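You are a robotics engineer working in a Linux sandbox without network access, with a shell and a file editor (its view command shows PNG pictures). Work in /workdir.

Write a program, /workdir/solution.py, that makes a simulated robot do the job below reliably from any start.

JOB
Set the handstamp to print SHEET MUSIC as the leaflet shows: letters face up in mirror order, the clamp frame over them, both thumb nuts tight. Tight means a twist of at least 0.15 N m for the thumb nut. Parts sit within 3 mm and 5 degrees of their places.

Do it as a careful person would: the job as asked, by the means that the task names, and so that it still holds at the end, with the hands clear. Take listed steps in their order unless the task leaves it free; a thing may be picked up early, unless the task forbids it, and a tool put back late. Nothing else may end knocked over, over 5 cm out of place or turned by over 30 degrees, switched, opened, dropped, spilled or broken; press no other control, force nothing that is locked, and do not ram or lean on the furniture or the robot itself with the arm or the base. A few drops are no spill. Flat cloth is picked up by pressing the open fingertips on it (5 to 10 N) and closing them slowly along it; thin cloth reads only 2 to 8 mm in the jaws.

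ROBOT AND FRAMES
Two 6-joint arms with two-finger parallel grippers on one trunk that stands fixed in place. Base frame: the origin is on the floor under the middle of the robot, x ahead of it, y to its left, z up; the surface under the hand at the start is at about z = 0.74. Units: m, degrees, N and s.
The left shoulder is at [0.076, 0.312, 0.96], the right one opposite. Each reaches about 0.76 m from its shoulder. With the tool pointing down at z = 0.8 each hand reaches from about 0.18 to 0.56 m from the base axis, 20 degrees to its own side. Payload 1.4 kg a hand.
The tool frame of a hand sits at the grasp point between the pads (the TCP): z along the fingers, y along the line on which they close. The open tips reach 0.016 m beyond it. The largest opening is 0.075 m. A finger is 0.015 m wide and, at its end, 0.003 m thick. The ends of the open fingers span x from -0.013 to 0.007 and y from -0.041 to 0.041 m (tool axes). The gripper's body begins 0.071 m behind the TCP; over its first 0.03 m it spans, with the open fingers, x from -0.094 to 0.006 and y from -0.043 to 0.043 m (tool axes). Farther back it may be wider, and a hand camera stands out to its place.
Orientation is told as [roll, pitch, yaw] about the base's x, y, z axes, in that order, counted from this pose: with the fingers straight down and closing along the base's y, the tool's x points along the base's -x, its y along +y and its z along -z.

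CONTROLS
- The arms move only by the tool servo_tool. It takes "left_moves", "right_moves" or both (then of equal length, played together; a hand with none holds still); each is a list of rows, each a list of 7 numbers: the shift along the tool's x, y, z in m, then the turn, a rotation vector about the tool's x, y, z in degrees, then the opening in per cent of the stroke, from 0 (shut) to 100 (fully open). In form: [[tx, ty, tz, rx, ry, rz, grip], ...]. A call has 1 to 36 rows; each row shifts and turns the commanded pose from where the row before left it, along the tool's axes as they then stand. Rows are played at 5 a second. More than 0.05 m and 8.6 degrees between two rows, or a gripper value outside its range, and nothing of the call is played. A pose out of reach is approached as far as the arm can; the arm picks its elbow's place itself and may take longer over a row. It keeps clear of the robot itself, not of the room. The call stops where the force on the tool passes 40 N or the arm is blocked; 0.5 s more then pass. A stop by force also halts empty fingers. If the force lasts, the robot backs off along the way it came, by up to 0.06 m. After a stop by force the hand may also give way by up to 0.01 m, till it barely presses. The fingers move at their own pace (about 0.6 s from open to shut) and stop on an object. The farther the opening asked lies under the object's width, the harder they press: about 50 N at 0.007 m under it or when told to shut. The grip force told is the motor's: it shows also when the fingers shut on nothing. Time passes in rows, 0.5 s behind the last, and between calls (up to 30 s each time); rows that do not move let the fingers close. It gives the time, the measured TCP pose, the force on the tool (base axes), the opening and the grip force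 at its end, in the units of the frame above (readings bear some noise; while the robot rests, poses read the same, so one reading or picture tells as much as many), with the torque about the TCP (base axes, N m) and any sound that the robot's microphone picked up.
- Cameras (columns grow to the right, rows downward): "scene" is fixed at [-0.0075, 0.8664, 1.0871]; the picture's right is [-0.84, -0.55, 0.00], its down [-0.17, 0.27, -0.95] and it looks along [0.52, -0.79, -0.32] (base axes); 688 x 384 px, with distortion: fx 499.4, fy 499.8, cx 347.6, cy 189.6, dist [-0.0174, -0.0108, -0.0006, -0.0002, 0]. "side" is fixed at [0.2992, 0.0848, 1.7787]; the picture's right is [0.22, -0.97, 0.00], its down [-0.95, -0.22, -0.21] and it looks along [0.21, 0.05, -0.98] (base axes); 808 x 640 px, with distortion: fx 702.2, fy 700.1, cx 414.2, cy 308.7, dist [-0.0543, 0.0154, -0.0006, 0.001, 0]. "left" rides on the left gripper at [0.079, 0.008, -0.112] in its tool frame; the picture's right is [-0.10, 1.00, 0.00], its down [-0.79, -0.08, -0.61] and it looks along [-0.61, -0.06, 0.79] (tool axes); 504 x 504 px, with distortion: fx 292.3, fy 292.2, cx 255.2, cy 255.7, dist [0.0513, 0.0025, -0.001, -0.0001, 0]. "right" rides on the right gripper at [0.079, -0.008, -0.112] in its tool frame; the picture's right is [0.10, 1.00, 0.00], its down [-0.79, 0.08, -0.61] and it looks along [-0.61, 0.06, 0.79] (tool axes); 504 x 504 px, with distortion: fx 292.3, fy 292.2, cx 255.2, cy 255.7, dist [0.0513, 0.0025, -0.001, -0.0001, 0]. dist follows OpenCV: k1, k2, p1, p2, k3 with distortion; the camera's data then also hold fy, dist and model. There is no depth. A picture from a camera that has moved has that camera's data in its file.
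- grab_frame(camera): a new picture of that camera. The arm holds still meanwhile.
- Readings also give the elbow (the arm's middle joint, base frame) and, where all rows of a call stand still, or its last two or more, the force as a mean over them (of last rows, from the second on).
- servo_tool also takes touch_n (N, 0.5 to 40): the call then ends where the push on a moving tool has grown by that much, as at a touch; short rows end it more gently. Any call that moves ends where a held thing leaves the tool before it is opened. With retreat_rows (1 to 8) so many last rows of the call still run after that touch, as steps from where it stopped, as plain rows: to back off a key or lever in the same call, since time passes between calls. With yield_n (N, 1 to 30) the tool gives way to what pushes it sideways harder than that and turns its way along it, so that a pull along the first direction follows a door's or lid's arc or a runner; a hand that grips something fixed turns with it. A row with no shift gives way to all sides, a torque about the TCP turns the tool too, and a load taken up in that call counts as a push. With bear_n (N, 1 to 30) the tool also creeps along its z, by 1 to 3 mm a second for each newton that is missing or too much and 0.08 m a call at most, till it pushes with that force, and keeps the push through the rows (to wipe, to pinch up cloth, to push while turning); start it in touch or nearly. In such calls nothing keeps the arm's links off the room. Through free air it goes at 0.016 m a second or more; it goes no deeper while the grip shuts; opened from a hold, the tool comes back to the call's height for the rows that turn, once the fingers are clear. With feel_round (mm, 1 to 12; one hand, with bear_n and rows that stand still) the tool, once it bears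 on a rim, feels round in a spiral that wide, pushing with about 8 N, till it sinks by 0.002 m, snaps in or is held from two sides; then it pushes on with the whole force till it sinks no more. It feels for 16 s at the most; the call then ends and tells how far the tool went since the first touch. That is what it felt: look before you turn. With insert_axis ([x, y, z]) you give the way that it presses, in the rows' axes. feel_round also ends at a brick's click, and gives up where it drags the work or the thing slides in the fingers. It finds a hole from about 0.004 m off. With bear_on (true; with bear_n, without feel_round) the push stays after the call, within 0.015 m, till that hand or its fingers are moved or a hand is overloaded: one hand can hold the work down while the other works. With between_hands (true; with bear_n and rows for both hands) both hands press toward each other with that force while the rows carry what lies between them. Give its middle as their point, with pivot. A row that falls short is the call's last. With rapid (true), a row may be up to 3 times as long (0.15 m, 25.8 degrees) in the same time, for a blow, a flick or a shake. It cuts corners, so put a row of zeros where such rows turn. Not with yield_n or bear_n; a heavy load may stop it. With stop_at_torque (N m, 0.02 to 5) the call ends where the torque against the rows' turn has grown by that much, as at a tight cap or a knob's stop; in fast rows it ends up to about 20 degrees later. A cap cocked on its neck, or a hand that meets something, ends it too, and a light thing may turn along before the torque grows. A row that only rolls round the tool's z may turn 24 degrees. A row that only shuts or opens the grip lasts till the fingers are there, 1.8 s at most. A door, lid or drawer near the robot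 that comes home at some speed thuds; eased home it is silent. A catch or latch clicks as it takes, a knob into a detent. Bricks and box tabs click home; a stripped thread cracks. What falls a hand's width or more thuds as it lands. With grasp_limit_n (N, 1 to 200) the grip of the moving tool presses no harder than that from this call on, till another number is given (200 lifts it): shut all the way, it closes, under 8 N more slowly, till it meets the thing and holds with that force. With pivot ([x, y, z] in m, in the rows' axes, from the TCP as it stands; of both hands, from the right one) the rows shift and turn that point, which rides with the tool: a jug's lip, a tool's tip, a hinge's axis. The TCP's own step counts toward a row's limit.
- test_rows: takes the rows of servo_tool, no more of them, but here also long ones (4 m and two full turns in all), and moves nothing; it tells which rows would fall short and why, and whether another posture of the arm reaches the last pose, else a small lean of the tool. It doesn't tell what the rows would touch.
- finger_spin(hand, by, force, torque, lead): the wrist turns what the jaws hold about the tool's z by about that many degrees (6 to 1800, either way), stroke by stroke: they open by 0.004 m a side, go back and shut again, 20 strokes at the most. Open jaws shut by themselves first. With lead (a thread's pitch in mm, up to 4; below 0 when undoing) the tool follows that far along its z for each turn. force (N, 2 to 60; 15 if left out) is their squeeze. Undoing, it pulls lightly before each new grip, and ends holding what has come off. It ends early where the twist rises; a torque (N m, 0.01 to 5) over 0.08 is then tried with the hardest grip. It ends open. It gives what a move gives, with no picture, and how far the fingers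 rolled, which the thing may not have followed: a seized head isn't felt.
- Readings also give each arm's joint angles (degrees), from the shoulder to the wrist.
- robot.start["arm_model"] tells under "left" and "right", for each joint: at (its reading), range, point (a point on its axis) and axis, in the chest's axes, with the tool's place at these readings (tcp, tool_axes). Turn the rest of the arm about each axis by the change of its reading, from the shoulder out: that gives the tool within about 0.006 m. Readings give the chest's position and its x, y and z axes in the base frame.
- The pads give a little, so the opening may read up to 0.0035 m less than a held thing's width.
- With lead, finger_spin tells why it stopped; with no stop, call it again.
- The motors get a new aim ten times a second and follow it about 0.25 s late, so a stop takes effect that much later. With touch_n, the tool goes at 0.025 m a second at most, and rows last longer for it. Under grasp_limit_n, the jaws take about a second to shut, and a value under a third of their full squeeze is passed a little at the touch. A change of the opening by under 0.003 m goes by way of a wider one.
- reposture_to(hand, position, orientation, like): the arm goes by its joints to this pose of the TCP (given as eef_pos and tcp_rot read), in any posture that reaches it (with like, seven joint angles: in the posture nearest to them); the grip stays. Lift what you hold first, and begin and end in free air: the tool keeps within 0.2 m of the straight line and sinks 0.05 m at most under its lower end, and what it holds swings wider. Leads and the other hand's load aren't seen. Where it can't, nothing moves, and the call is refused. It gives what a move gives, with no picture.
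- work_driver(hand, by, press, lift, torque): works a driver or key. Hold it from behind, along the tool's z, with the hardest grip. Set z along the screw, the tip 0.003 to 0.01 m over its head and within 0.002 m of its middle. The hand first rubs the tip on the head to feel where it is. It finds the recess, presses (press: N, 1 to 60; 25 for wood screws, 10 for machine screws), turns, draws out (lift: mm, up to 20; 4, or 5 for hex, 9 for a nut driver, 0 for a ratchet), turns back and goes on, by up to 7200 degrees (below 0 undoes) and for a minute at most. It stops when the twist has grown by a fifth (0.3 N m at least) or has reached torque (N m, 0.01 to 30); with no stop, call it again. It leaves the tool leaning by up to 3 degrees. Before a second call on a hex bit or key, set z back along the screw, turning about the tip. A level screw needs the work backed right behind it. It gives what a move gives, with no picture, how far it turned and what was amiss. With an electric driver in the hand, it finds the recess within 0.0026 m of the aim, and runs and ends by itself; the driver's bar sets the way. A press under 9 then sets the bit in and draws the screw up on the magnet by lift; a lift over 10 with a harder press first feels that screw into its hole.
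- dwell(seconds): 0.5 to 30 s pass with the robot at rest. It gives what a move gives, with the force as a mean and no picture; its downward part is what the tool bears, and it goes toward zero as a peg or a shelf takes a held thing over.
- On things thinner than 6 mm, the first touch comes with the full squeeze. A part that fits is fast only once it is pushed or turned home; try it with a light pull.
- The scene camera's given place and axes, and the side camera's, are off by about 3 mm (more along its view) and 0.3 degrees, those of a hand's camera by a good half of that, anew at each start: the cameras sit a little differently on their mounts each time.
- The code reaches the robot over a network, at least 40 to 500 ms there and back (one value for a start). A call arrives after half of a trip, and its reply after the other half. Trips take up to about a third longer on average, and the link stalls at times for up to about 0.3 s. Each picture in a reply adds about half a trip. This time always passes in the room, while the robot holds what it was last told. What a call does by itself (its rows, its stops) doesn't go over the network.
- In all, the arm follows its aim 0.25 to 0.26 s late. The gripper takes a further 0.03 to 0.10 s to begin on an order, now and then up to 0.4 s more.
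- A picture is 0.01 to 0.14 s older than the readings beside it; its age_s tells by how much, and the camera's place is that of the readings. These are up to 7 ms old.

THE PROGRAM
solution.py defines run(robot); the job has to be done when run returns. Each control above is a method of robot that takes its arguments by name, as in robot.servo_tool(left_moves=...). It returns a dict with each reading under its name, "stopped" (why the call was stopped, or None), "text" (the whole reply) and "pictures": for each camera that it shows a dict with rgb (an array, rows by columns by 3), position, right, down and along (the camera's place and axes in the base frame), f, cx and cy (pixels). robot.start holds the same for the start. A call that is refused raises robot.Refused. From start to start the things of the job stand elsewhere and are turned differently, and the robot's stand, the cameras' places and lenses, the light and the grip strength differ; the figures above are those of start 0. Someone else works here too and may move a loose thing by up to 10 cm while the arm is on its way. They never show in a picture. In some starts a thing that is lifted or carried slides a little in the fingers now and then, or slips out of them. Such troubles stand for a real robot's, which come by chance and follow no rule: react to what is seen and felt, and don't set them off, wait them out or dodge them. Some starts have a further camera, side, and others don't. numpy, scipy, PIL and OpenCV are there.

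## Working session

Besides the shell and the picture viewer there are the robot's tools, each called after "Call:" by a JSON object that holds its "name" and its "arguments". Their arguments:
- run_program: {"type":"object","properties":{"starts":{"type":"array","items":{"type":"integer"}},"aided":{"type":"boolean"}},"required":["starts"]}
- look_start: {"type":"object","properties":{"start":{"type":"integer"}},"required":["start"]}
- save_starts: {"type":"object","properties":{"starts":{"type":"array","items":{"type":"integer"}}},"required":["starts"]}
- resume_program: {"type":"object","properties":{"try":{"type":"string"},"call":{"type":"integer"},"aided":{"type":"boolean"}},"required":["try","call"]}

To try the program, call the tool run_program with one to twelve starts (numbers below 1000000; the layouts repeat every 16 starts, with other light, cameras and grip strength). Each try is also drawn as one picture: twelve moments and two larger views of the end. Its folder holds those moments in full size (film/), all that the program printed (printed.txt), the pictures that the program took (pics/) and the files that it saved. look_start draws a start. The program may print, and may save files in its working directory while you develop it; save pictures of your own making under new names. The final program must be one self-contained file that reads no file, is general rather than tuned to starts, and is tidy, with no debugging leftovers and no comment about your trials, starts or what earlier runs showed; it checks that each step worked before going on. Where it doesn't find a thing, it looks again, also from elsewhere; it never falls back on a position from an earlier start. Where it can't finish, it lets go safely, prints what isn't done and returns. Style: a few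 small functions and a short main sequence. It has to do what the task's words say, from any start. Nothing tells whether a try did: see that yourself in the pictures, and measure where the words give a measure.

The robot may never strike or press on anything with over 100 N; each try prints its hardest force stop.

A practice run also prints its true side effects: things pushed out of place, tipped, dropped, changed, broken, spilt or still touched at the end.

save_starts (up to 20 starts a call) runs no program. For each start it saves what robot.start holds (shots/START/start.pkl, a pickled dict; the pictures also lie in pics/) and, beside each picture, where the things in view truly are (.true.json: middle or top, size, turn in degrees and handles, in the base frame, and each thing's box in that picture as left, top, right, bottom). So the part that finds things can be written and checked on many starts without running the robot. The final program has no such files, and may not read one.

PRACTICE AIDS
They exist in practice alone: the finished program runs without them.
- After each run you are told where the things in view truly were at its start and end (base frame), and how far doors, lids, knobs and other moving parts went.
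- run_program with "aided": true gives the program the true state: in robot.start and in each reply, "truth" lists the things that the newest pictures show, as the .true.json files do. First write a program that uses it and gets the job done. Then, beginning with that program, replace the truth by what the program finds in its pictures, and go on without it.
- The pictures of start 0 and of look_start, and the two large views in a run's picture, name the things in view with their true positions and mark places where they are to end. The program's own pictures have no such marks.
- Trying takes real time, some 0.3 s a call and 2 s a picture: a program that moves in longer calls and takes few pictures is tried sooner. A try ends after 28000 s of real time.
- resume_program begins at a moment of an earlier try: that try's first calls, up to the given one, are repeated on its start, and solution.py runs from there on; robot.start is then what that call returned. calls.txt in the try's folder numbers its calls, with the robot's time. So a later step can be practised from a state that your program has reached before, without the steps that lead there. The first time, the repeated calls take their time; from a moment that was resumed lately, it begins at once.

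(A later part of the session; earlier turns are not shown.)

```bash
cd /workdir/w; cat src/00_head.py src/10_geometry.py src/20_shapes.py src/30_arm.py
```

```text
"""Sets the handstamp: letter blocks into the mount, the clamp frame over them, the thumb nuts tight.

Lengths are in mm and angles in degrees; poses are 4 x 4 matrices. Unless said otherwise they are
told in the bench frame: its origin lies on the board under the middle of the mount, x runs across
the rows and away from the robot, y along the rows to the left and z up.
"""
from dataclasses import dataclass

import cv2
import numpy as np
from scipy.optimize import least_squares
from scipy.spatial.transform import Rotation

ROWS = {20: "SHEET", -20: "MUSIC"}      # x of a row of pockets: its word, which runs to the left
X, Y, Z = np.eye(3)
RANDOM = np.random.default_rng(0)


class Trouble(Exception):
    """A step that did not work."""


# ---------------------------------------------------------------------------------------- geometry

def pose(turn=(0, 0, 0), shift=(0, 0, 0)):
    """Poses from rotation vectors and shifts."""
    turn, shift = np.broadcast_arrays(np.asarray(turn, float), np.asarray(shift, float))
    result = np.zeros(turn.shape[:-1] + (4, 4))
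    matrices = Rotation.from_rotvec(np.radians(turn.reshape(-1, 3))).as_matrix()
    result[..., :3, :3] = matrices.reshape(turn.shape + (3,))
    result[..., :3, 3] = shift
    result[..., 3, 3] = 1
    return result


def turned(axis, angles):
    return pose(np.multiply.outer(angles, axis))


def shifted(shift):
    return pose(shift=shift)


def twist(poses):
    """Rotation vectors and shifts of poses, six numbers each."""
    turn = Rotation.from_matrix(poses[..., :3, :3].reshape(-1, 3, 3)).as_rotvec(degrees=True)
    return np.concatenate([turn.reshape(poses.shape[:-2] + (3,)), poses[..., :3, 3]], -1)


def nudged(start, change):
    """A pose turned about its own origin and shifted, both along the outer axes."""
    result = pose(change[..., :3]) @ start
    result[..., :3, 3] = start[..., :3, 3] + change[..., 3:]
    return result


def carry(poses, points):
    """Points, given in the frame of each pose, in the outer frame."""
    return points @ np.swapaxes(poses[..., :3, :3], -1, -2) + poses[..., None, :3, 3]


def combos(*pose_lists):
    """All products of one pose from each list."""
    result = np.eye(4)[None]
    for poses in pose_lists:
        result = (result[:, None] @ np.reshape(poses, (1, -1, 4, 4))).reshape(-1, 4, 4)
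    return result


def length(vectors):
    return np.linalg.norm(vectors, axis=-1)


def unit(vectors):
    return vectors / (length(vectors)[..., None] + 1e-9)


def angle_between(a, b):
    return np.degrees(np.arccos(np.clip((unit(a) * unit(b)).sum(-1), -1, 1)))


def grid(*axes):
    return np.stack(np.meshgrid(*axes, indexing="ij"), -1).reshape(-1, len(axes))


inv = np.linalg.inv


# ------------------------------------------------------------------------------------------ shapes

WOOD, TYPE, BRASS, BROWN, GREEN, METAL = range(6)


class Box:
    """An upright box: its colour, its size in x and y, its bottom and top, and its middle."""

    def __init__(self, colour, size, bottom, top, at=(0, 0)):
        self.colour = colour
        self.middle = np.array([*at, (bottom + top) / 2])
        self.half = np.array([*size, top - bottom]) / 2

    def excess(self, points):
        return np.abs(points - self.middle) - self.half

    def distance(self, points):
        excess = self.excess(points)
        return length(np.maximum(excess, 0)) + np.minimum(excess.max(-1), 0)

    def ticks(self, axis, step):
        count = int(np.ceil(2 * self.half[axis] / step))
        return (np.arange(count) + 0.5) * 2 / count - 1

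    def edges(self, step):
        """Rows of a point on an edge and the normals of the two faces that meet there."""
        axes = np.eye(3)
        return [(self.middle + self.half * (t * axes[k] + a + b), a, b)
                for k in range(3) for t in self.ticks(k, step)
                for a in (axes[k - 1], -axes[k - 1]) for b in (axes[k - 2], -axes[k - 2])]

    def patches(self, step):
        """Rows of a point on a face and the normal there, as long as the patch is large."""
        rows, axes = [], np.eye(3)
        for k in range(3):
            spots = grid(self.ticks(k - 1, step), self.ticks(k - 2, step))
            area = 4 * self.half[k - 1] * self.half[k - 2] / len(spots)
            rows += [(self.middle + self.half * (n + u * axes[k - 1] + v * axes[k - 2]), n * area)
                     for u, v in spots for n in (axes[k], -axes[k])]
        return rows


class Rod(Box):
    """An upright cylinder."""

    def __init__(self, colour, diameter, bottom, top, at=(0, 0)):
        super().__init__(colour, (diameter, diameter), bottom, top, at)

    def excess(self, points):
        offset = points - self.middle
        return np.stack([length(offset[..., :2]), np.abs(offset[..., 2])], -1) - self.half[1:]

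    def spokes(self, step):
        count = max(10, int(2 * np.pi * self.half[0] / step))
        return turned(Z, np.arange(count) * 360 / count)[:, :3, 0]

    def edges(self, step):
        return [(self.middle + self.half * (a + b), a, b) for a in self.spokes(step) for b in (Z, -Z)]

    def patches(self, step):
        spokes, heights, rings = self.spokes(step), self.ticks(2, step), (self.ticks(0, 2 * step) + 1) / 2
        arc = 2 * np.pi * self.half[0] / len(spokes)
        side = [(self.middle + self.half * (a + t * Z), a * arc * 2 * self.half[2] / len(heights))
                for a in spokes for t in heights]
        return side + [(self.middle + self.half * (r * a + b), b * arc * r * self.half[0] / len(rings))
                       for a in spokes for r in rings for b in (Z, -Z)]


class Shape:
    """Solids less holes, with points along the edges and coloured patches on the surface."""

    def __init__(self, solids, holes=(), step=3):
        self.solids, self.holes = solids, holes
        points, a, b = np.moveaxis([row for s in (*solids, *holes) for row in s.edges(step / 2)], 1, 0)
        filled = sum(self.distance(points + 0.1 * (i * a + j * b)) < 0 for i in (1, -1) for j in (1, -1))
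        self.edge, self.along = points[filled == 1], np.cross(a, b)[filled == 1]
        rows = [(*row, np.full(3, s.colour)) for s in solids for row in s.patches(step)]
        points, normals, colours = np.moveaxis(rows, 1, 0)
        outer = np.min([s.distance(points + 0.1 * unit(normals)) for s in solids], 0) > 0
        self.patch, self.normal, self.colour = points[outer], normals[outer], colours[outer, 0].astype(int)
        self.radius = length(self.edge).max()

    def distance(self, points):
        distance = np.min([s.distance(points) for s in self.solids], 0)
        return np.max([distance] + [-h.distance(points) for h in self.holes], 0)

    def hides(self, points, eye):
        """Whether the shape stands between each point and the eye."""
        steps = np.array([0.6, 1.5, 3, 5, 8, 12, 17, 23, 30, 38, 48])[:, None, None]
        return (self.distance(points + steps * unit(eye - points)) < -0.02).any(0)


TABLE_Z, POCKET_Z, MOUNT_Z, FRAME_Z, STUD_Z = -7, 14, 24, 27, 42
PITCH, STUDS = 21.5, ((0, 92), (0, -92))
POCKETS = [(letter, (x, (k - 2) * PITCH)) for x, word in ROWS.items() for k, letter in enumerate(word)]

BOARD = Shape([Box(GREEN, (240, 720), TABLE_Z, 0, (30, 0))], step=24)
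SLAB = Shape([Box(BROWN, (84, 220), 0, MOUNT_Z)] + [Rod(BRASS, 6, MOUNT_Z, STUD_Z, at) for at in STUDS], step=7)
MOUNT = Shape(SLAB.solids, [Box(BROWN, (24.8, 18.8), POCKET_Z, MOUNT_Z, at) for _, at in POCKETS], step=6)
REST = Shape([Box(WOOD, (72, 100), 0, 14, (102, 0))], step=8)
FRAME, CLAMP = (Shape([Box(METAL, size, z - 3, z + 3) for size in ((76, 124), (28, 212))],
                      [Box(METAL, (19.3, 106), z - 3, z + 3, (x, 0)) for x in ROWS]
                      + [Rod(METAL, 7.5, z - 3, z + 3, at) for at in STUDS], step=5)
                for z in (0, FRAME_Z))  # the frame about its own middle, and as it lies on the mount
BLOCK = Shape([Box(WOOD, (24, 18), -18, -8), Box(WOOD, (18, 18), -8, 15), Box(TYPE, (16.4, 16.4), 15, 16.7)])
NUT = Shape([Rod(BRASS, 25.5, -4, 4), Rod(BRASS, 23.5, -5, 5), Rod(BRASS, 13.5, -10, -5)], [Rod(BRASS, 6, -10, 5)])


# --------------------------------------------------------------------------------------------- arm

UPPER_ARM, FOREARM, WRIST_LINK, SHOULDER_AHEAD, ELBOW_BEND = 264, 252, 73.9, 20.2, 13.77
WRIST_TO_TCP = np.array([44, 0, 166.35])
JOINT_RANGE = np.array([(-120, 120), (-88, 118), (ELBOW_BEND, 175), (-88, 88), (2, 178), (-118, 118)])
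STIFFNESS = np.radians([80, 80, 80, 10, 10, 10]) * 1000     # of the joints, in N mm a degree
DEAD_BAND = np.array([0.16, 0.35, 0.25, 0.22, 0.18, 0.17])  # how far friction keeps each joint behind its aim
CAMERA_PLACE = {"left": pose((-28.45, -31.36, 91.76), (78.9, 7.9, -111.9)),
                "right": pose((-30.57, -27.72, 81.08), (79.0, -7.7, -111.6))}
# How far the truth may lie from the readings: joint zeros, the camera's mount, the shoulder's place.
FAULT_SIZE = np.array([0.1, 1, 1, 3, 3, 3] + [0.15] * 3 + [0.3] * 3 + [0.7, 0.7, 3, 25, 25, 10])


class Arm:
    """One arm: its kinematics, its faults as learnt from sightings of the mount, and its moves."""

    def __init__(self, robot, name):
        self.robot, self.name, self.side = robot, name, 1 if name == "left" else -1
        self.shoulder = shifted(1000 * np.array(robot.start["chest position"]) + (60, 300 * self.side, 0))
        self.stand = self.shoulder.copy()
        self.faults, self.sightings, self.camera_shifts = np.zeros(18), [], []
        self.reading, self.grip, self.load, self.in_hand = robot.start, 75, None, None
        self.told = self.joints
        self.aim = None         # while it pushes on something: the joint angles that it strives for

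    def forward(self, joints):
        """Tool poses in the shoulder's frame."""
        swing, lift, elbow, pitch, side, roll = np.moveaxis(joints, -1, 0)
        return (turned(Z, -self.side * swing) @ shifted(SHOULDER_AHEAD * X)
                @ turned(Y, lift) @ shifted(UPPER_ARM * Z)
                @ turned(Y, elbow - ELBOW_BEND) @ shifted(FOREARM * Z)
                @ turned(Y, pitch + ELBOW_BEND) @ shifted(WRIST_LINK * Z)
                @ turned(X, self.side * (90 - side)) @ turned(Z, -self.side * roll) @ shifted(WRIST_TO_TCP))

    def inverse(self, tools):
        """Joint angles for tool poses in the shoulder's frame, and the reach left over."""
        x, y, z = np.moveaxis(tools[..., :3, 3] - tools[..., :3, :3] @ WRIST_TO_TCP, -1, 0)
        swing = np.arctan2(y, x)
        ahead = np.cos(swing)[..., None] * tools[..., 0, :3] + np.sin(swing)[..., None] * tools[..., 1, :3]
        aside = np.cos(swing)[..., None] * tools[..., 1, :3] - np.sin(swing)[..., None] * tools[..., 0, :3]
        slope = np.arctan2(ahead[..., 2], tools[..., 2, 2]) % (2 * np.pi)
        out = np.hypot(x, y) - SHOULDER_AHEAD - WRIST_LINK * np.sin(slope)
        up = z - WRIST_LINK * np.cos(slope)
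        span = np.hypot(out, up)
        bend = np.arccos(np.clip((span ** 2 - UPPER_ARM ** 2 - FOREARM ** 2) / (2 * UPPER_ARM * FOREARM), -1, 1))
        lift = np.arctan2(out, up) - np.arctan2(FOREARM * np.sin(bend), UPPER_ARM + FOREARM * np.cos(bend))
        joints = np.stack([-self.side * swing, lift, bend, slope - lift - bend,
                           self.side * np.arcsin(np.clip(aside[..., 2], -1, 1)),
                           -self.side * np.arctan2(aside[..., 0], aside[..., 1])], -1)
        return np.degrees(joints) + (0, 0, ELBOW_BEND, -ELBOW_BEND, 90, 0), UPPER_ARM + FOREARM - span

    def read(self, key):
        return np.array(self.reading[f"{self.name}_{key}"])

    @property
    def joints(self):
        tool = shifted(1000 * self.read("eef_pos"))
        tool[:3, :3] = Rotation.from_euler("xyz", self.read("tcp_rot"), degrees=True).as_matrix() * (-1, 1, -1)
        return self.inverse(inv(self.shoulder) @ tool)[0]

    @property
    def opening(self):
        return 1000 * float(self.read("opening"))

    @property
    def tool(self):
        return self.tool_at(self.joints)

    def tool_at(self, joints, faults=None):
        faults = self.faults if faults is None else faults
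        return nudged(self.stand, faults[12:]) @ self.forward(joints + faults[:6])

    def camera(self, faults=None):
        """The camera's pose in the tool frame."""
        measured = np.median(self.camera_shifts or [np.zeros(6)], 0) + (self.faults if faults is None else faults)[6:12]
        return CAMERA_PLACE[self.name] @ pose(measured[:3], measured[3:])

    def solve(self, tools):
        """Joint readings that truly bring the tool to these poses, and the room left to the joints' ends."""
        joints, spare = self.inverse(inv(nudged(self.stand, self.faults[12:])) @ tools)
        joints = joints - self.faults[:6]
        room = np.minimum(joints - JOINT_RANGE[:, 0], JOINT_RANGE[:, 1] - joints).min(-1)
        return joints, np.minimum(room, 2 * spare)

    def learn(self, joints, bench_in_camera, information):
        """Adds a sighting of the bench and fits the faults to all sightings."""
        play = np.diag([0.1, 0.1, 0.1, 0.7, 0.7, 0.7]) ** 2
        weight = np.linalg.cholesky(inv(inv(information + 1e-6 * np.eye(6)) + play)).T
        self.sightings.append((joints, bench_in_camera, weight))
        joints, benches, weights = map(np.array, zip(*self.sightings))

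        def misfit(faults):
            errors = twist(self.tool_at(joints, faults) @ self.camera(faults) @ benches)
            errors = (weights @ errors[..., None])[..., 0]
            softened = errors / (1 + (length(errors)[:, None] / 6) ** 2) ** 0.25
            return np.concatenate([softened.ravel(), faults / FAULT_SIZE])

        self.faults = least_squares(misfit, self.faults, x_scale=FAULT_SIZE, max_nfev=12).x

    def play(self, rows, **options):
        """Plays rows of (turn, shift) with the present grip; tells why they were stopped, if so."""
        rows = [[*map(float, row[3:] / 1000), *map(float, row[:3]), float(self.grip) / 0.75] for row in rows]
        for first in range(0, len(rows), 36):
            self.reading = self.robot.servo_tool(**{f"{self.name}_moves": rows[first:first + 36]}, **options)
            if self.reading["stopped"]:
                return self.reading["stopped"]
        return None

    def follow(self, waypoints, pace=35, **options):
        """Goes through joint readings, straight in the joints' space, by pace mm a row at most."""
        last = self.joints if self.aim is None else self.aim
        lag = np.clip(self.told - last, -DEAD_BAND, DEAD_BAND)
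        path = [last + lag]
        for goal in waypoints:
            lag, last = np.clip(lag + 3 * (goal - last), -DEAD_BAND, DEAD_BAND), goal
            fine = self.forward(np.linspace(path[-1], goal + lag, 12))
            step = twist(inv(fine[:-1]) @ fine[1:])
            count = 11 * max(length(step[:, :3]).max() / 7.5, length(step[:, 3:]).max() / pace)
            path += list(np.linspace(path[-1], goal + lag, int(count) + 2)[1:])
        tools, self.told, self.aim = self.forward(np.array(path)), path[-1], None
        return self.play(twist(inv(tools[:-1]) @ tools[1:]), **options)

    def push(self, stages, point, pace=5, **options):
        """Goes through stages of (tool pose, force), bending the soft joints so that a point pushes with that force."""
        aims = []
        for tool, force in stages:
            joints = self.solve(tool)[0]
            levers = (carry(self.tool_at(joints + 0.01 * np.eye(6)), [point]) - carry(self.tool_at(joints), [point]))[:, 0]
            aims.append(joints + np.degrees(levers / 0.01) @ force / STIFFNESS)
        stopped = self.follow(aims, pace, **options)
        self.aim = None if stopped else aims[-1]
        return stopped

    def move(self, goal, pace=20, **options):
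        """Moves the tool straight to a pose."""
        start = self.tool
        change = np.concatenate([twist(goal @ inv(start))[:3], goal[:3, 3] - start[:3, 3]])
        shares = np.linspace(0, 1, int(length(change) / pace) + 2)[1:, None]
        return self.follow(self.solve(nudged(start, shares * change))[0], 45, **options)

    def settle(self, goal, within=1.0, tries=4):
        """Corrects the tool's pose until it reads as the goal."""
        for _ in range(tries):
            error = twist(inv(goal) @ self.tool)
            if length(error[3:]) < within and length(error[:3]) < within or self.move(goal):
                break

    def open_to(self, width, **options):
        self.grip = float(np.clip(width, 0, 75))
        self.play(np.zeros((1, 6)), **options)
```

```bash
cd /workdir/w; cat src/40_vision.py
```

```text
# ------------------------------------------------------------------------------------------ vision

# Outline of a finger in the tool frame: x, z, and the finger's thickness there.
FINGER = np.array([(7, -50, 25), (7, -13, 7), (7, 16, 2.5), (-6, 16, 2.5), (-30, -10, 6),
                   (-50, -28, 8), (-75, -43, 8), (-97, -50, 25)])
# For each colour, the range of its hue (0 red, 90 yellow) and of its saturation.
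TINTS = np.array([(52, 70, 0.2, 0.8), (-18, 25, 0.16, 9), (65, 100, 0.5, 9), (20, 58, 0.07, 9),
                  (140, 195, 0.09, 0.4), (-999, 999, -9, 0.13)], np.float32)


class View:
    """A picture from a hand's camera, with the camera's pose and a map for each colour."""

    def __init__(self, arm, picture):
        self.arm, self.joints, self.lens = arm, arm.joints, {k: picture[k] for k in ("f", "fy", "cx", "cy", "dist")}
        self.pose, self.mount = arm.tool @ arm.camera(), np.eye(4)
        rgb = picture["rgb"].astype(np.float32)
        grey = rgb[390:470, 170:340].mean((0, 1))           # the gripper's body
        self.rgb = cv2.GaussianBlur(rgb * grey[1] / grey, (0, 0), 0.6)
        red, blue = (np.log((self.rgb[..., k] + 2) / (self.rgb[..., 1] + 2)) for k in (0, 2))
        hue, saturation = (np.degrees(np.arctan2(-blue, red)) + 90) % 360 - 90, np.hypot(red, blue)
        self.colours = np.clip([np.minimum(np.minimum(hue - a, b - hue) / 4, np.minimum(saturation - c, d - saturation) / 0.05)
                                for a, b, c, d in TINTS], -1, 1)
        self.colours[TYPE] = np.maximum(self.colours[TYPE], np.minimum(self.colours[METAL], 0.1))
        self.clear = self.beside_hand(arm)
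        self.colours *= self.clear

    def beside_hand(self, arm):
        mask = np.ones(self.rgb.shape[:2], np.uint8)
        mask[338:] = 0
        for side in (1, -1):
            for piece in (FINGER[1:5], FINGER[[0, 1, 4, 5, 6, 7]]):
                points = [(x, side * (arm.opening / 2 + k * thick), z) for x, z, thick in piece for k in (0, 1)]
                pixels = self.pixels(carry(inv(arm.camera()), np.array(points)))
                cv2.fillConvexPoly(mask, cv2.convexHull(pixels.round().astype(np.int32)), 0)
        return cv2.erode(mask, np.ones((5, 5)), borderValue=0)

    def pixels(self, points):
        """Where points, given in the camera's frame, show."""
        flat = np.clip(points[..., :2] / np.maximum(points[..., 2:], 1), -2, 2)
        square = (flat ** 2).sum(-1, keepdims=True)
        k1, k2, p1, p2, _ = self.lens["dist"]
        bent = flat * (1 + square * (k1 + square * k2) + 2 * flat @ [[p2], [p1]]) + square * (p2, p1)
        return bent * (self.lens["f"], self.lens["fy"]) + (self.lens["cx"], self.lens["cy"])

    def project(self, points, place=np.eye(4)):
        return self.pixels(carry(inv(self.pose) @ place, points))

    def point_at(self, pixel, height):
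        """The point at this height that shows at a pixel."""
        matrix = np.array([[self.lens["f"], 0, self.lens["cx"]], [0, self.lens["fy"], self.lens["cy"]], Z])
        flat = cv2.undistortPoints(np.array([[pixel]], float), matrix, np.array(self.lens["dist"]))[0, 0]
        ray = self.pose[:3, :3] @ (*flat, 1)
        return self.pose[:3, 3] + ray * (height - self.pose[2, 3]) / min(ray[2], -0.05)

    def sees(self, pixels):
        index = np.clip(pixels.round().astype(int), 0, len(self.clear) - 1)
        return self.clear[index[..., 1], index[..., 0]] > 0

    def shows(self, points, around):
        """Whether points are in the picture and hidden neither by the hand nor by any (shape, pose)."""
        shown = self.sees(self.project(points))
        for shape, place in around:
            local, eye = carry(inv(place), points), (inv(place) @ self.pose)[:3, 3]
            near = shown & (length(local) < shape.radius + 50)
            shown[near] = ~shape.hides(local[near], eye)
        return shown

    def outline(self, shape, place, margin=0):
        """The mask of a shape, widened by a margin in mm."""
        mask = np.zeros_like(self.clear)
        corners = grid((-1, 1), (-1, 1), (-1, 1))
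        for solid in shape.solids:
            rim = np.array([row[0] for row in solid.edges(9)]) if isinstance(solid, Rod) else solid.middle + solid.half * corners
            points = carry(inv(self.pose) @ place, rim + margin * np.sign(rim - solid.middle))
            cv2.fillConvexPoly(mask, cv2.convexHull(self.pixels(points).round().astype(np.int32)), 1)
        return mask > 0

    def match(self, shape, places, colours):
        """For each pose, the area in pixels that shows the shape's colours, less the area that does not."""
        in_camera = inv(self.pose) @ places
        points = carry(in_camera, shape.patch)
        facing = -(shape.normal @ np.swapaxes(in_camera[..., :3, :3], -1, -2) * points).sum(-1)
        index = np.clip(self.pixels(points).round().astype(int), 0, len(self.clear) - 1)
        areas = np.maximum(facing, 0) / np.maximum(points[..., 2], 30) ** 3
        return (areas * colours[shape.colour, index[..., 1], index[..., 0]]).sum(-1) * self.lens["f"] ** 2

    def find_edges(self, pixels, normals, reach):
        """The way along each normal to the nearest clear edge, and that edge's strength from 0 to 1."""
        steps = np.arange(-reach - 1, reach + 1.01, 0.5)
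        profile = 0
        for aside in (-1, 0, 1):
            at = pixels[:, None] + steps[:, None] * normals[:, None] + aside * normals[:, None, ::-1] * (1, -1)
            profile = profile + cv2.remap(self.rgb, at.astype(np.float32), None, cv2.INTER_LINEAR) / 3
        slope = length(profile[:, 2:] - profile[:, :-2])
        before, peak, after = slope[:, :-2], slope[:, 1:-1], slope[:, 2:]
        merit = ((peak >= before) & (peak > after)) * np.minimum(peak, 25) * np.exp(-(steps[2:-2] / reach) ** 2)
        best = np.arange(len(pixels)), merit.argmax(1)
        between = (before - after)[best] / np.minimum((before - 2 * peak + after)[best], -1e-6) / 4
        return steps[2:-2][best[1]] + np.clip(between, -0.5, 0.5), np.clip((peak[best] - 3) / 10, 0, 1) * (merit[best] > 0)


@dataclass
class Fit:
    pose: np.ndarray
    change: np.ndarray      # from the starting pose, in units of the spread
    support: float          # share of the edges that were found
    information: np.ndarray


def seek(view, shape, start, spread, colours=None, rounds=7):
    """The change of a pose, within about the spread (a 6 x 6 matrix), that fits the colours best."""
    colours = view.colours if colours is None else colours
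    mean, scatter = np.zeros(6), np.eye(6)
    for _ in range(rounds):
        tries = np.vstack([mean, RANDOM.multivariate_normal(mean, scatter, 120)])
        scores = view.match(shape, nudged(start, tries @ spread.T), colours)
        order = np.argsort(0.003 * abs(scores.max()) * (tries ** 2).sum(1) - scores)
        mean, scatter = tries[order[:15]].mean(0), 0.8 * np.cov(tries[order[:15]].T) + 0.2 * scatter
    return mean, scores[0]


def fit_edges(view, edge, along, start, spread, change, reaches):
    """Draws points on edges to the edges in the picture, seeking less far each time."""
    place = nudged(start, spread @ change)
    for reach in reaches:
        pixels = view.project(edge, place)
        normals = unit(view.project(edge + 0.1 * along, place) - pixels)[:, ::-1] * (1, -1)
        offsets, strength = view.find_edges(pixels, normals, reach)
        slopes = ((view.project(edge, nudged(place, 0.01 * np.eye(6))) - pixels) * normals).sum(-1).T / 0.01
        step = np.zeros(6)
        for _ in range(5):
            errors = offsets - slopes @ spread @ step
            weights = strength / (1 + (4 * errors / reach) ** 2)
            information = slopes.T * weights @ slopes
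            step = np.linalg.solve(spread.T @ information @ spread + np.eye(6),
                                   spread.T @ slopes.T @ (weights * offsets) - change)
        change = change + step
        place = nudged(start, spread @ change)
    return Fit(place, change, np.mean(strength * np.exp(-(errors / 0.7) ** 2)), information)


def refine(view, shapes, start, spread, change=np.zeros(6), around=(), reaches=(4, 3, 2, 1.5)):
    """Fits the visible edges of shapes that share a pose; around lists (shape, pose) of what may hide them."""
    edge, along = (np.vstack([getattr(s, key) for s in shapes]) for key in ("edge", "along"))
    place = nudged(start, spread @ change)
    shown = view.shows(carry(place, edge), [(s, place) for s in shapes] + list(around))
    if shown.sum() < 12:
        return Fit(place, change, 0, np.zeros((6, 6)))
    return fit_edges(view, edge[shown], along[shown], start, spread, change, reaches)


def find_fingertips(view):
    """Where the camera sits on the hand, as a change of its drawn place; from the open fingers' outline."""
    corners = np.array([(7, 51.9, -30), (7, 44.5, -12.4), (7, 39.7, 14.5), (6.3, 37.3, 14.5), (-5.4, 37.5, 16), (-30, 38.5, -10)])
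    pieces = [(a + (b - a) * t, unit(b - a)) for a, b, count in zip(corners, corners[1:], (10, 14, 3, 5, 14))
              for t in np.arange(1, count + 1) / (count + 1)]
    edge, along = np.moveaxis(np.vstack([pieces, np.multiply(pieces, (1, -1, 1))]), 1, 0)
    drawn = CAMERA_PLACE[view.arm.name]
    fit = fit_edges(view, edge, along, view.pose @ inv(drawn), spread_of([0.4] * 3 + [5] * 3), np.zeros(6), (10, 8, 5, 3, 2, 1.5))
    return twist(inv(drawn) @ inv(fit.pose) @ view.pose)


def arc(middle, radii, start, end):
    angles = np.radians(np.linspace(start, end, 12))
    return list(np.add(middle, np.stack([np.cos(angles), np.sin(angles)], 1) * radii))


# The strokes of the mirrored letters on a block's top, whose x runs to the letter's head.
GLYPHS = {"T": [[(6, -4.5), (6, 4.5)], [(6, 0), (-5.5, 0)]],
          "I": [[(6, -2), (6, 2)], [(6, 0), (-6, 0)], [(-6, -2), (-6, 2)]],
          "H": [[(5.7, 4.5), (-5.7, 4.5)], [(5.7, -4.5), (-5.7, -4.5)], [(0, 4.5), (0, -4.5)]],
          "E": [[(6, 4), (6, -4.2), (-6, -4.2), (-6, 4)], [(0, -4.2), (0, 2.2)]],
          "M": [[(-5.7, 5), (5.7, 5), (-1.5, 0), (5.7, -5), (-5.7, -5)]],
          "U": [[(5.5, 4.5)] + arc((-1.5, 0), (4.5, 4.5), 90, 270) + [(5.5, -4.5)]],
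          "C": [arc((0, 0), (6, 5.2), 140, 400)],
          "S": [arc((3, 0), (3, 4.3), 60, -170) + arc((-3, 0), (3, 4.3), 10, 240)]}
SYMMETRIC = "HIS"


def redness(rgb):
    return np.clip((rgb[..., 0] - 1.5 * rgb[..., 1] + 0.5 * rgb[..., 2]) / (rgb[..., 0] + 20), 0, 0.4)


def read_letter(view, place):
    """The letter on a block, the block's pose turned to the letter's head, and how sure the reading is."""
    ticks = np.arange(-40, 41) / 4
    rgb = cv2.remap(view.rgb, view.project(grid(ticks, ticks, (18,)), place).reshape(81, 81, 2).astype(np.float32),
                    None, cv2.INTER_LINEAR)
    red, scores = redness(rgb), []
    for letter, strokes in GLYPHS.items():
        glyph = np.zeros((65, 65), np.uint8)
        cv2.polylines(glyph, [np.round(np.fliplr(s) * 4 + 32).astype(np.int32) for s in strokes], False, 255, 8)
        glyph = cv2.GaussianBlur(glyph.astype(np.float32), (0, 0), 2)
        scores += [(cv2.matchTemplate(red, np.rot90(glyph, k).copy(), cv2.TM_CCOEFF_NORMED).max(), letter, 90 * k)
                   for k in range(2 if letter in SYMMETRIC else 4)]
    (best, letter, turn), (second, _, _) = sorted(scores, reverse=True)[:2]
    return letter, place @ turned(Z, turn), min(best - 0.6, 2 * (best - second))


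def find_type(view, around):
    """The mount's pose that lays the strokes of the set letters on the red in the picture."""
    points = np.array([(*point + at, POCKET_Z + 36) for letter, at in POCKETS for stroke in GLYPHS[letter]
                       for a, b in zip(stroke, stroke[1:]) for point in np.linspace(a, b, int(length(np.subtract(a, b))) + 1)])
    points, ticks = points[view.shows(points, around)], np.arange(-24, 25) / 4
    if len(points) < 40:
        return np.eye(4)
    shifts = grid(ticks, ticks, (0,))
    red = cv2.GaussianBlur(redness(view.rgb), (0, 0), 1.2)
    scores = cv2.remap(red, view.project(points + shifts[:, None]).astype(np.float32), None, cv2.INTER_LINEAR).mean(1)
    return shifted(shifts[scores.argmax()])


def spread_of(sizes, axes=np.eye(3)):
    """How far a pose may be off: three turns and three shifts along the given axes."""
    return np.kron(np.eye(2), axes) * sizes
```

```bash
cd /workdir/w; cat src/50_bench.py
```

```text
# ------------------------------------------------------------------------------------------- bench

SAFE_Z = 60                             # the hand travels with its lowest point above this
DOWN = turned(Y, 180)                   # the tool pointing down, its camera towards the robot
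RESTING = {BLOCK: [shifted(18 * Z), pose(90 * X, 9 * Z), pose(97.4 * Y, 9.7 * Z), pose(180 * X, 19 * Z)],
           NUT: [shifted(10 * Z)]}      # how a loose part can lie on level ground


@dataclass(eq=False)
class Part:
    shape: Shape
    pose: np.ndarray
    letter: str = None
    done: bool = False

    @property
    def at(self):
        return self.pose[:3, 3]


def ground(points):
    return np.where(BOARD.distance(points * (1, 1, 0)) <= 0, 0, TABLE_Z)


def hand_points(opening, step=4):
    """Points along the hand's edges, in the tool frame."""
    outline = np.vstack([np.linspace(a, b, int(length(a - b) / step / (1 if max(a[1], b[1]) > 0 else 2.2)) + 2)[:-1]
                         for a, b in zip(FINGER, np.roll(FINGER, -1, 0))])
    fingers = [(x, side * (opening / 2 + k * thick), z) for x, z, thick in outline for side in (1, -1) for k in (0, 1)]
    return np.vstack([fingers, grid(np.linspace(-95, 6, 6 if step < 9 else 2), np.linspace(-43, 43, 5), (-66,)),
                      grid((-95, 6), (-50, 50), (-100,)), grid((-80, -8), (-35, 35), (-190,)),
                      [(x, y, z) for x, z in ((70, -118), (88, -104), (103, -119)) for y in (-22, 0, 22)]])


def lowest(arm, tools):
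    """Height of the lowest point of the hand and of what it holds."""
    points = hand_points(arm.opening)
    if arm.load:
        points = np.vstack([points, carry(arm.in_hand, arm.load.shape.edge[::5])])
    return carry(tools, points)[..., 2].min(-1)


def inside_area(points):
    """How far points keep from what may stand around the work: the leaflet behind, things aside."""
    x, y, z = np.moveaxis(points, -1, 0)
    return np.minimum(222 + 0.4 * np.minimum(z, 250) - x, np.maximum(490 - np.abs(y), z - 135))


def travel(arm, joints):
    """Goes to joint readings on a way that keeps the hand high."""
    start = arm.joints
    floor = min(SAFE_Z, lowest(arm, arm.tool_at(np.array([start, joints]))).min()) - 4
    for rise in (0, 4, 8, 14, 22, 32):
        lift = np.array([0, -rise, 0.6 * rise, 0.4 * rise, 0, 0])
        way = [np.clip(q, *JOINT_RANGE.T) for q in (start + lift, joints + lift)] * (rise > 0) + [joints]
        tools = arm.tool_at(np.vstack([np.linspace(a, b, 15) for a, b in zip([start] + way, way)]))
        if lowest(arm, tools).min() >= floor and inside_area(carry(tools, hand_points(75))).min() > -10:
            break
    if arm.follow(way):
        raise Trouble(f"the {arm.name} arm was stopped on its way")


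def park(arm):
    if length(arm.joints - PARKED) > 15:
        travel(arm, PARKED)


PARKED = np.array([-40, 0, 95, 85, 90, -40])
VIEWPOINTS = combos(turned(Z, np.arange(0, 360, 15)), turned(Y, (-50, -40, -30, -20, -10, 0, 10, 20, 30)),
                    turned(X, (-30, -15, 0, 15, 30)), DOWN)


def viewpoints(arm, target, distance):
    """Joint readings from which the tool points at a target, and how far off upright each sight line is."""
    tools = combos(shifted(target), VIEWPOINTS, shifted(-distance * Z))
    joints, room = arm.solve(tools)
    tools, joints = tools[room > 6], joints[room > 6]
    points = carry(tools, hand_points(75)[::3])
    free = (points[..., 2].min(-1) > SAFE_Z) & (inside_area(points).min(-1) > 10)
    free &= np.abs(joints[:, 4] - 90) < 60
    return joints[free], angle_between((tools[free] @ arm.camera())[:, :3, 3] - target, Z)


class Bench:
    """What is known of the parts, and the ways of looking that keep it up to date."""

    def __init__(self, robot):
        self.arms = [Arm(robot, "left"), Arm(robot, "right")]
        self.frame = Part(FRAME, shifted((102, 0, 17)))
        self.parts, self.lost_at = [], np.zeros(3)
        for arm in self.arms:
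            arm.stand = shifted((-500, 0, -747)) @ arm.stand

    def things(self, but=None):
        """(shape, pose) of all that stands on the board or the table."""
        held = [arm.load for arm in self.arms] + [but]
        return [(MOUNT, np.eye(4)), (REST, np.eye(4))] + [(p.shape, p.pose) for p in [self.frame] + self.parts if p not in held]

    def loose(self, shape):
        return [part for part in self.parts if part.shape is shape and not part.done]

    def forget(self, part, near):
        self.parts, self.lost_at = [p for p in self.parts if p is not part], near * (1, 1, 0)

    def go(self, arm, joints):
        """Brings one arm to joint readings, with the other out of its way."""
        park(self.arms[arm is self.arms[0]])
        travel(arm, joints)

    def look(self, arm):
        """Takes a picture; where the mount or the board shows, the arm learns from it."""
        view = View(arm, arm.robot.grab_frame(camera=arm.name)["pictures"][arm.name])
        if len(arm.camera_shifts) < 9 and arm.grip == 75:
            arm.camera_shifts.append(find_fingertips(view))
            view.pose = arm.tool @ arm.camera()
        if arm.load is self.frame:
            view.mount = find_type(view, [(FRAME, arm.tool @ arm.in_hand)])
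        elif arm.sightings:
            self.register(view)
        return view

    def register(self, view):
        arm, doubt = view.arm, max(1, 5 - len(view.arm.sightings))
        around = self.things()[1:] + ([(arm.load.shape, arm.tool @ arm.in_hand)] if arm.load else [])
        fit = fit_mount(view, np.eye(4), doubt * np.array([0.5, 0.5, 0.5, 3, 3, 3]), around, CLAMP if self.frame.done else BOARD)
        if fit.support > 0.35:
            in_camera = inv(view.pose) @ fit.pose
            arm.learn(view.joints, in_camera, fit.information / 4)
            view.pose = arm.tool @ arm.camera()
            view.mount = view.pose @ in_camera

    def look_at(self, arm, target, distance, unlike=()):
        """Looks down on a target, from near where the arm is or else unlike some joint readings."""
        joints, slant = viewpoints(arm, np.array(target, float), distance)
        if not len(joints):
            return None
        cost = slant + 0.08 * length(joints - arm.joints)
        if len(unlike):
            cost = np.maximum(slant, 35) - 0.5 * np.minimum(length(joints[:, None] - unlike).min(1), 90)
        self.go(arm, joints[cost.argmin()])
        return self.look(arm)

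    def find_mount(self, arm):
        """Puts the bench frame where the arm's camera finds the mount."""
        targets = [np.array([x, y, 0.0]) for x in (0, -150, 120) for y in (0, 200 * arm.side, -200 * arm.side)]
        for _ in range(14):
            view = self.look_at(arm, targets.pop(0), 220) if targets else None
            spot = view and brown_spot(view)
            if spot is None:
                continue
            fit = fit_mount(view, shifted(spot * (1, 1, 0)), [3, 3, 20, 25, 25, 12])
            if fit.support > 0.4 and view.sees(view.project(MOUNT.edge, fit.pose)).mean() > 0.9:
                level = pose(twist(fit.pose)[:3] * Z, fit.pose[:3, 3] * (1, 1, 0))
                for other in self.arms:
                    other.stand = other.stand if other.sightings else inv(level) @ other.stand
                return arm.learn(view.joints, inv(view.pose) @ fit.pose, fit.information / 4)
            targets.insert(0, spot + RANDOM.normal(0, 15, 3) * (1, 1, 0))
        raise Trouble("the mount was not found")

    def calibrate(self, arm):
        """Looks at the mount from many postures, so that the arm learns its faults."""
        self.find_mount(arm)
        for distance in (220, 200, 180, 150, 200, 120, 160, 100, 130):
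            self.look_at(arm, (0, 30 * arm.side, MOUNT_Z), distance, [s[0] for s in arm.sightings])
        if len(arm.sightings) < 5:
            raise Trouble(f"the {arm.name} camera did not see the mount often enough")

    def unexplained(self, view, but=None):
        """The colour maps without what is known to stand there."""
        known = [view.outline(shape, place, 3) for shape, place in self.things(but)]
        return view.colours * ~np.any(known, 0)

    def notice(self, view):
        """Forgets loose parts that are gone from their places and adds those that newly show."""
        for part in [p for p in self.parts if not p.done and p is not view.arm.load]:
            others = self.things(part)
            if view.shows(carry(part.pose, part.shape.edge[::7]), others).mean() > 0.9:
                if (view.colours[[WOOD, TYPE, BRASS]].max(0) > 0.5)[view.outline(part.shape, part.pose)].mean() < 0.1:
                    self.forget(part, part.at)
        colours = self.unexplained(view)
        for patch in patches(view, colours):
            for _ in range(4):
                part = fit_loose(view, patch, colours, self.things())
                if part is None or any(length(part.at - other.at) < 16 for other in self.parts):
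                    break
                self.parts.append(part)
                identify(view, part)
                rest = ~view.outline(part.shape, part.pose, 3)
                colours, patch = colours * rest, patch & rest

    def refit(self, view, part):
        """Corrects a loose part's pose from a view and reads its letter; tells whether it showed."""
        around = self.things(part)
        fit = fit_resting(view, part.shape, part.pose, self.unexplained(view, part), around)
        shown = view.shows(carry(fit.pose, part.shape.edge), around).mean()
        area = view.match(part.shape, fit.pose, view.colours) / view.match(part.shape, fit.pose, np.ones_like(view.colours))
        if shown < 0.6 or fit.support < 0.35 or area < 0.25:
            return False
        part.pose = fit.pose
        identify(view, part)
        return True

    def examine(self, part):
        """Looks closely at a block, from several sides if need be, to read it; forgets it if it is not there."""
        tried, found = [], False
        for distance in (80, 110, 150):
            for arm in sorted(self.arms, key=lambda a: length(a.stand[:3, 3] - part.at)):
                if view := self.look_at(arm, part.at, distance, tried):
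                    tried.append(view.joints)
                    found |= self.refit(view, part)
                    self.notice(view)
                    break
            if part not in self.parts or found and (part.letter or not upright(part.pose)):
                return
        if not found:
            self.forget(part, part.at)

    def survey(self, centre=(0, 0, 0), radius=600, enough=lambda: False):
        """Looks over the table, from the centre outward, until all is seen or enough has been found."""
        unseen = grid(np.arange(-270, 211, 40), np.arange(-440, 441, 40), (10.0,))
        unseen = unseen[length(unseen - centre) < radius]
        for arm in sorted(self.arms, key=lambda a: length(a.tool[:3, 3] - centre)):
            while not enough() and (own := unseen[arm.side * (unseen[:, 1] - self.midline) >= 0]).size:
                first = own[length(own - centre).argmin()]
                target = own[length((own - first) * (1.5, 1, 1)) < 200].mean(0)
                view = self.look_at(arm, target, 200) or self.look_at(arm, target, 280)
                seen = length(unseen - target) < 45
                if view:
                    self.notice(view)
                    seen |= plain_in(view, unseen)
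                unseen = unseen[~seen]

    @property
    def midline(self):
        return np.mean([arm.stand[1, 3] for arm in self.arms])


def plain_in(view, points):
    """Whether parts at these points would show whole, near enough and from high enough."""
    rays = view.pose[:3, 3] - points
    around = points[:, None] + 25 * np.vstack([np.eye(3), -np.eye(3)])
    return view.sees(view.project(around)).all(-1) & (length(rays) < 430) & (angle_between(rays, Z) < 48)


def patches(view, colours):
    """Masks of the small warm-coloured patches that stand free in the picture."""
    warm = (colours[[WOOD, TYPE, BRASS, BROWN]].max(0) > 0.3).astype(np.uint8)
    count, labels, stats, middles = cv2.connectedComponentsWithStats(cv2.morphologyEx(warm, cv2.MORPH_CLOSE, np.ones((5, 5))))
    rim = cv2.erode(view.clear, np.ones((5, 5)), borderValue=0) == 0
    for k in np.nonzero(stats[1:, 4] > 40)[0] + 1:
        point = view.point_at(middles[k], 8)
        distance, patch = length(point - view.pose[:3, 3]), labels == k
        small = stats[k, 2:4].max() * distance / view.lens["f"] < 150
        if small and rim[patch].sum() < np.sqrt(stats[k, 4]) and distance < 460 and point[0] < 235 and abs(point[1]) < 560:
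            yield patch


def identify(view, part):
    if part.shape is BLOCK and angle_between(view.pose[:3, 3] - part.at, part.pose[:3, 2]) < 62:
        letter, place, sureness = read_letter(view, part.pose)
        if sureness > 0.12:
            part.letter, part.pose = letter, place


def fit_loose(view, patch, colours, around):
    """The part, lying in one of its ways, that best explains the thick of a patch."""
    depth = cv2.distanceTransform(patch.astype(np.uint8), cv2.DIST_L2, 5)
    pixel = np.unravel_index(depth.argmax(), depth.shape)[::-1]
    point, found = view.point_at(pixel, 8), []
    if depth.max() * length(point - view.pose[:3, 3]) < 3.5 * view.lens["f"]:
        return None
    core = depth > 0.4 * depth.max()
    brass = (colours[BRASS][core] > 0).mean()
    ways = [(shape, rest) for shape, rests in RESTING.items() for rest in rests if (brass > 0.15 if shape is NUT else brass < 0.6)]
    for shape, rest in ways:
        spots = shifted(grid(*[np.arange(-16, 17, 4)] * 2, (0,)) + point * (1, 1, 0))
        spots[:, 2, 3] = ground(spots[:, :3, 3])
        places = combos(spots, turned(Z, np.arange(0, 360 if shape is BLOCK else 1, 20)), rest)
        best = places[view.match(shape, places, colours).argmax()]
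        for start in nudged(best, np.outer(RIVAL_TURNS[upright(rest)] if shape is BLOCK else [0], np.eye(6)[2])):
            fit = fit_resting(view, shape, start, colours, around)
            found.append((view.match(shape, fit.pose, colours), fit.support, Part(shape, fit.pose)))
    most = max(max(area for area, _, _ in found), 1)
    area, support, part = max(found, key=lambda f: f[0] / most + f[1])
    whole = view.match(part.shape, part.pose, np.ones_like(colours))
    return part if area > 0.25 * whole and support > 0.3 else None


def fit_resting(view, shape, start, colours, around, doubt=5):
    """Fits a part that rests on the ground; a nut may lean on the board's edge."""
    leans = shape is NUT and abs(BOARD.solids[0].excess(start[:3, 3])[:2].max()) < 16
    tilt = 25 if leans else 0.7
    spread = spread_of([tilt, tilt, 12 if shape is BLOCK else 0.1, doubt, doubt, 2])
    return refine(view, [shape], start, spread, seek(view, shape, start, spread, colours)[0], around, (3, 2, 1.5, 1.5))


def upright(place):
    return bool(place[2, 2] > 0.8)


RIVAL_TURNS = {True: [0, 90], False: [0, 180]}


def fit_mount(view, start, sizes, around=(), fellow=BOARD):
    """Fits the outer edges first, since one pocket is easily taken for the next."""
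    spread, best = spread_of(sizes), None
    for attempt in range(4):
        guess = seek(view, SLAB, start, spread, rounds=10)[0] if attempt or sizes[3] > 3 else np.zeros(6)
        guess = refine(view, [SLAB, fellow], start, spread, guess, around, (10, 8, 6, 4, 3)).change
        fit = refine(view, [MOUNT, fellow], start, spread, guess, around, (3, 2, 1.5, 1.5))
        best = fit if best is None or fit.support > best.support else best
        if best.support > 0.6 or best.support == 0:
            break
    return best


def brown_spot(view):
    """The middle of the largest brown patch within the green board."""
    green = cv2.morphologyEx((view.colours[GREEN] > 0.5).astype(np.uint8), cv2.MORPH_OPEN, np.ones((9, 9)))
    if green.sum() < 2000:
        return None
    board = cv2.fillConvexPoly(np.zeros_like(green), cv2.convexHull(cv2.findNonZero(green)), 1)
    brown = cv2.morphologyEx(board * (view.colours[BROWN] > 0), cv2.MORPH_OPEN, np.ones((5, 5)))
    count, _, stats, middles = cv2.connectedComponentsWithStats(brown)
    return view.point_at(middles[1 + stats[1:, 4].argmax()], MOUNT_Z) if count > 1 else None
```

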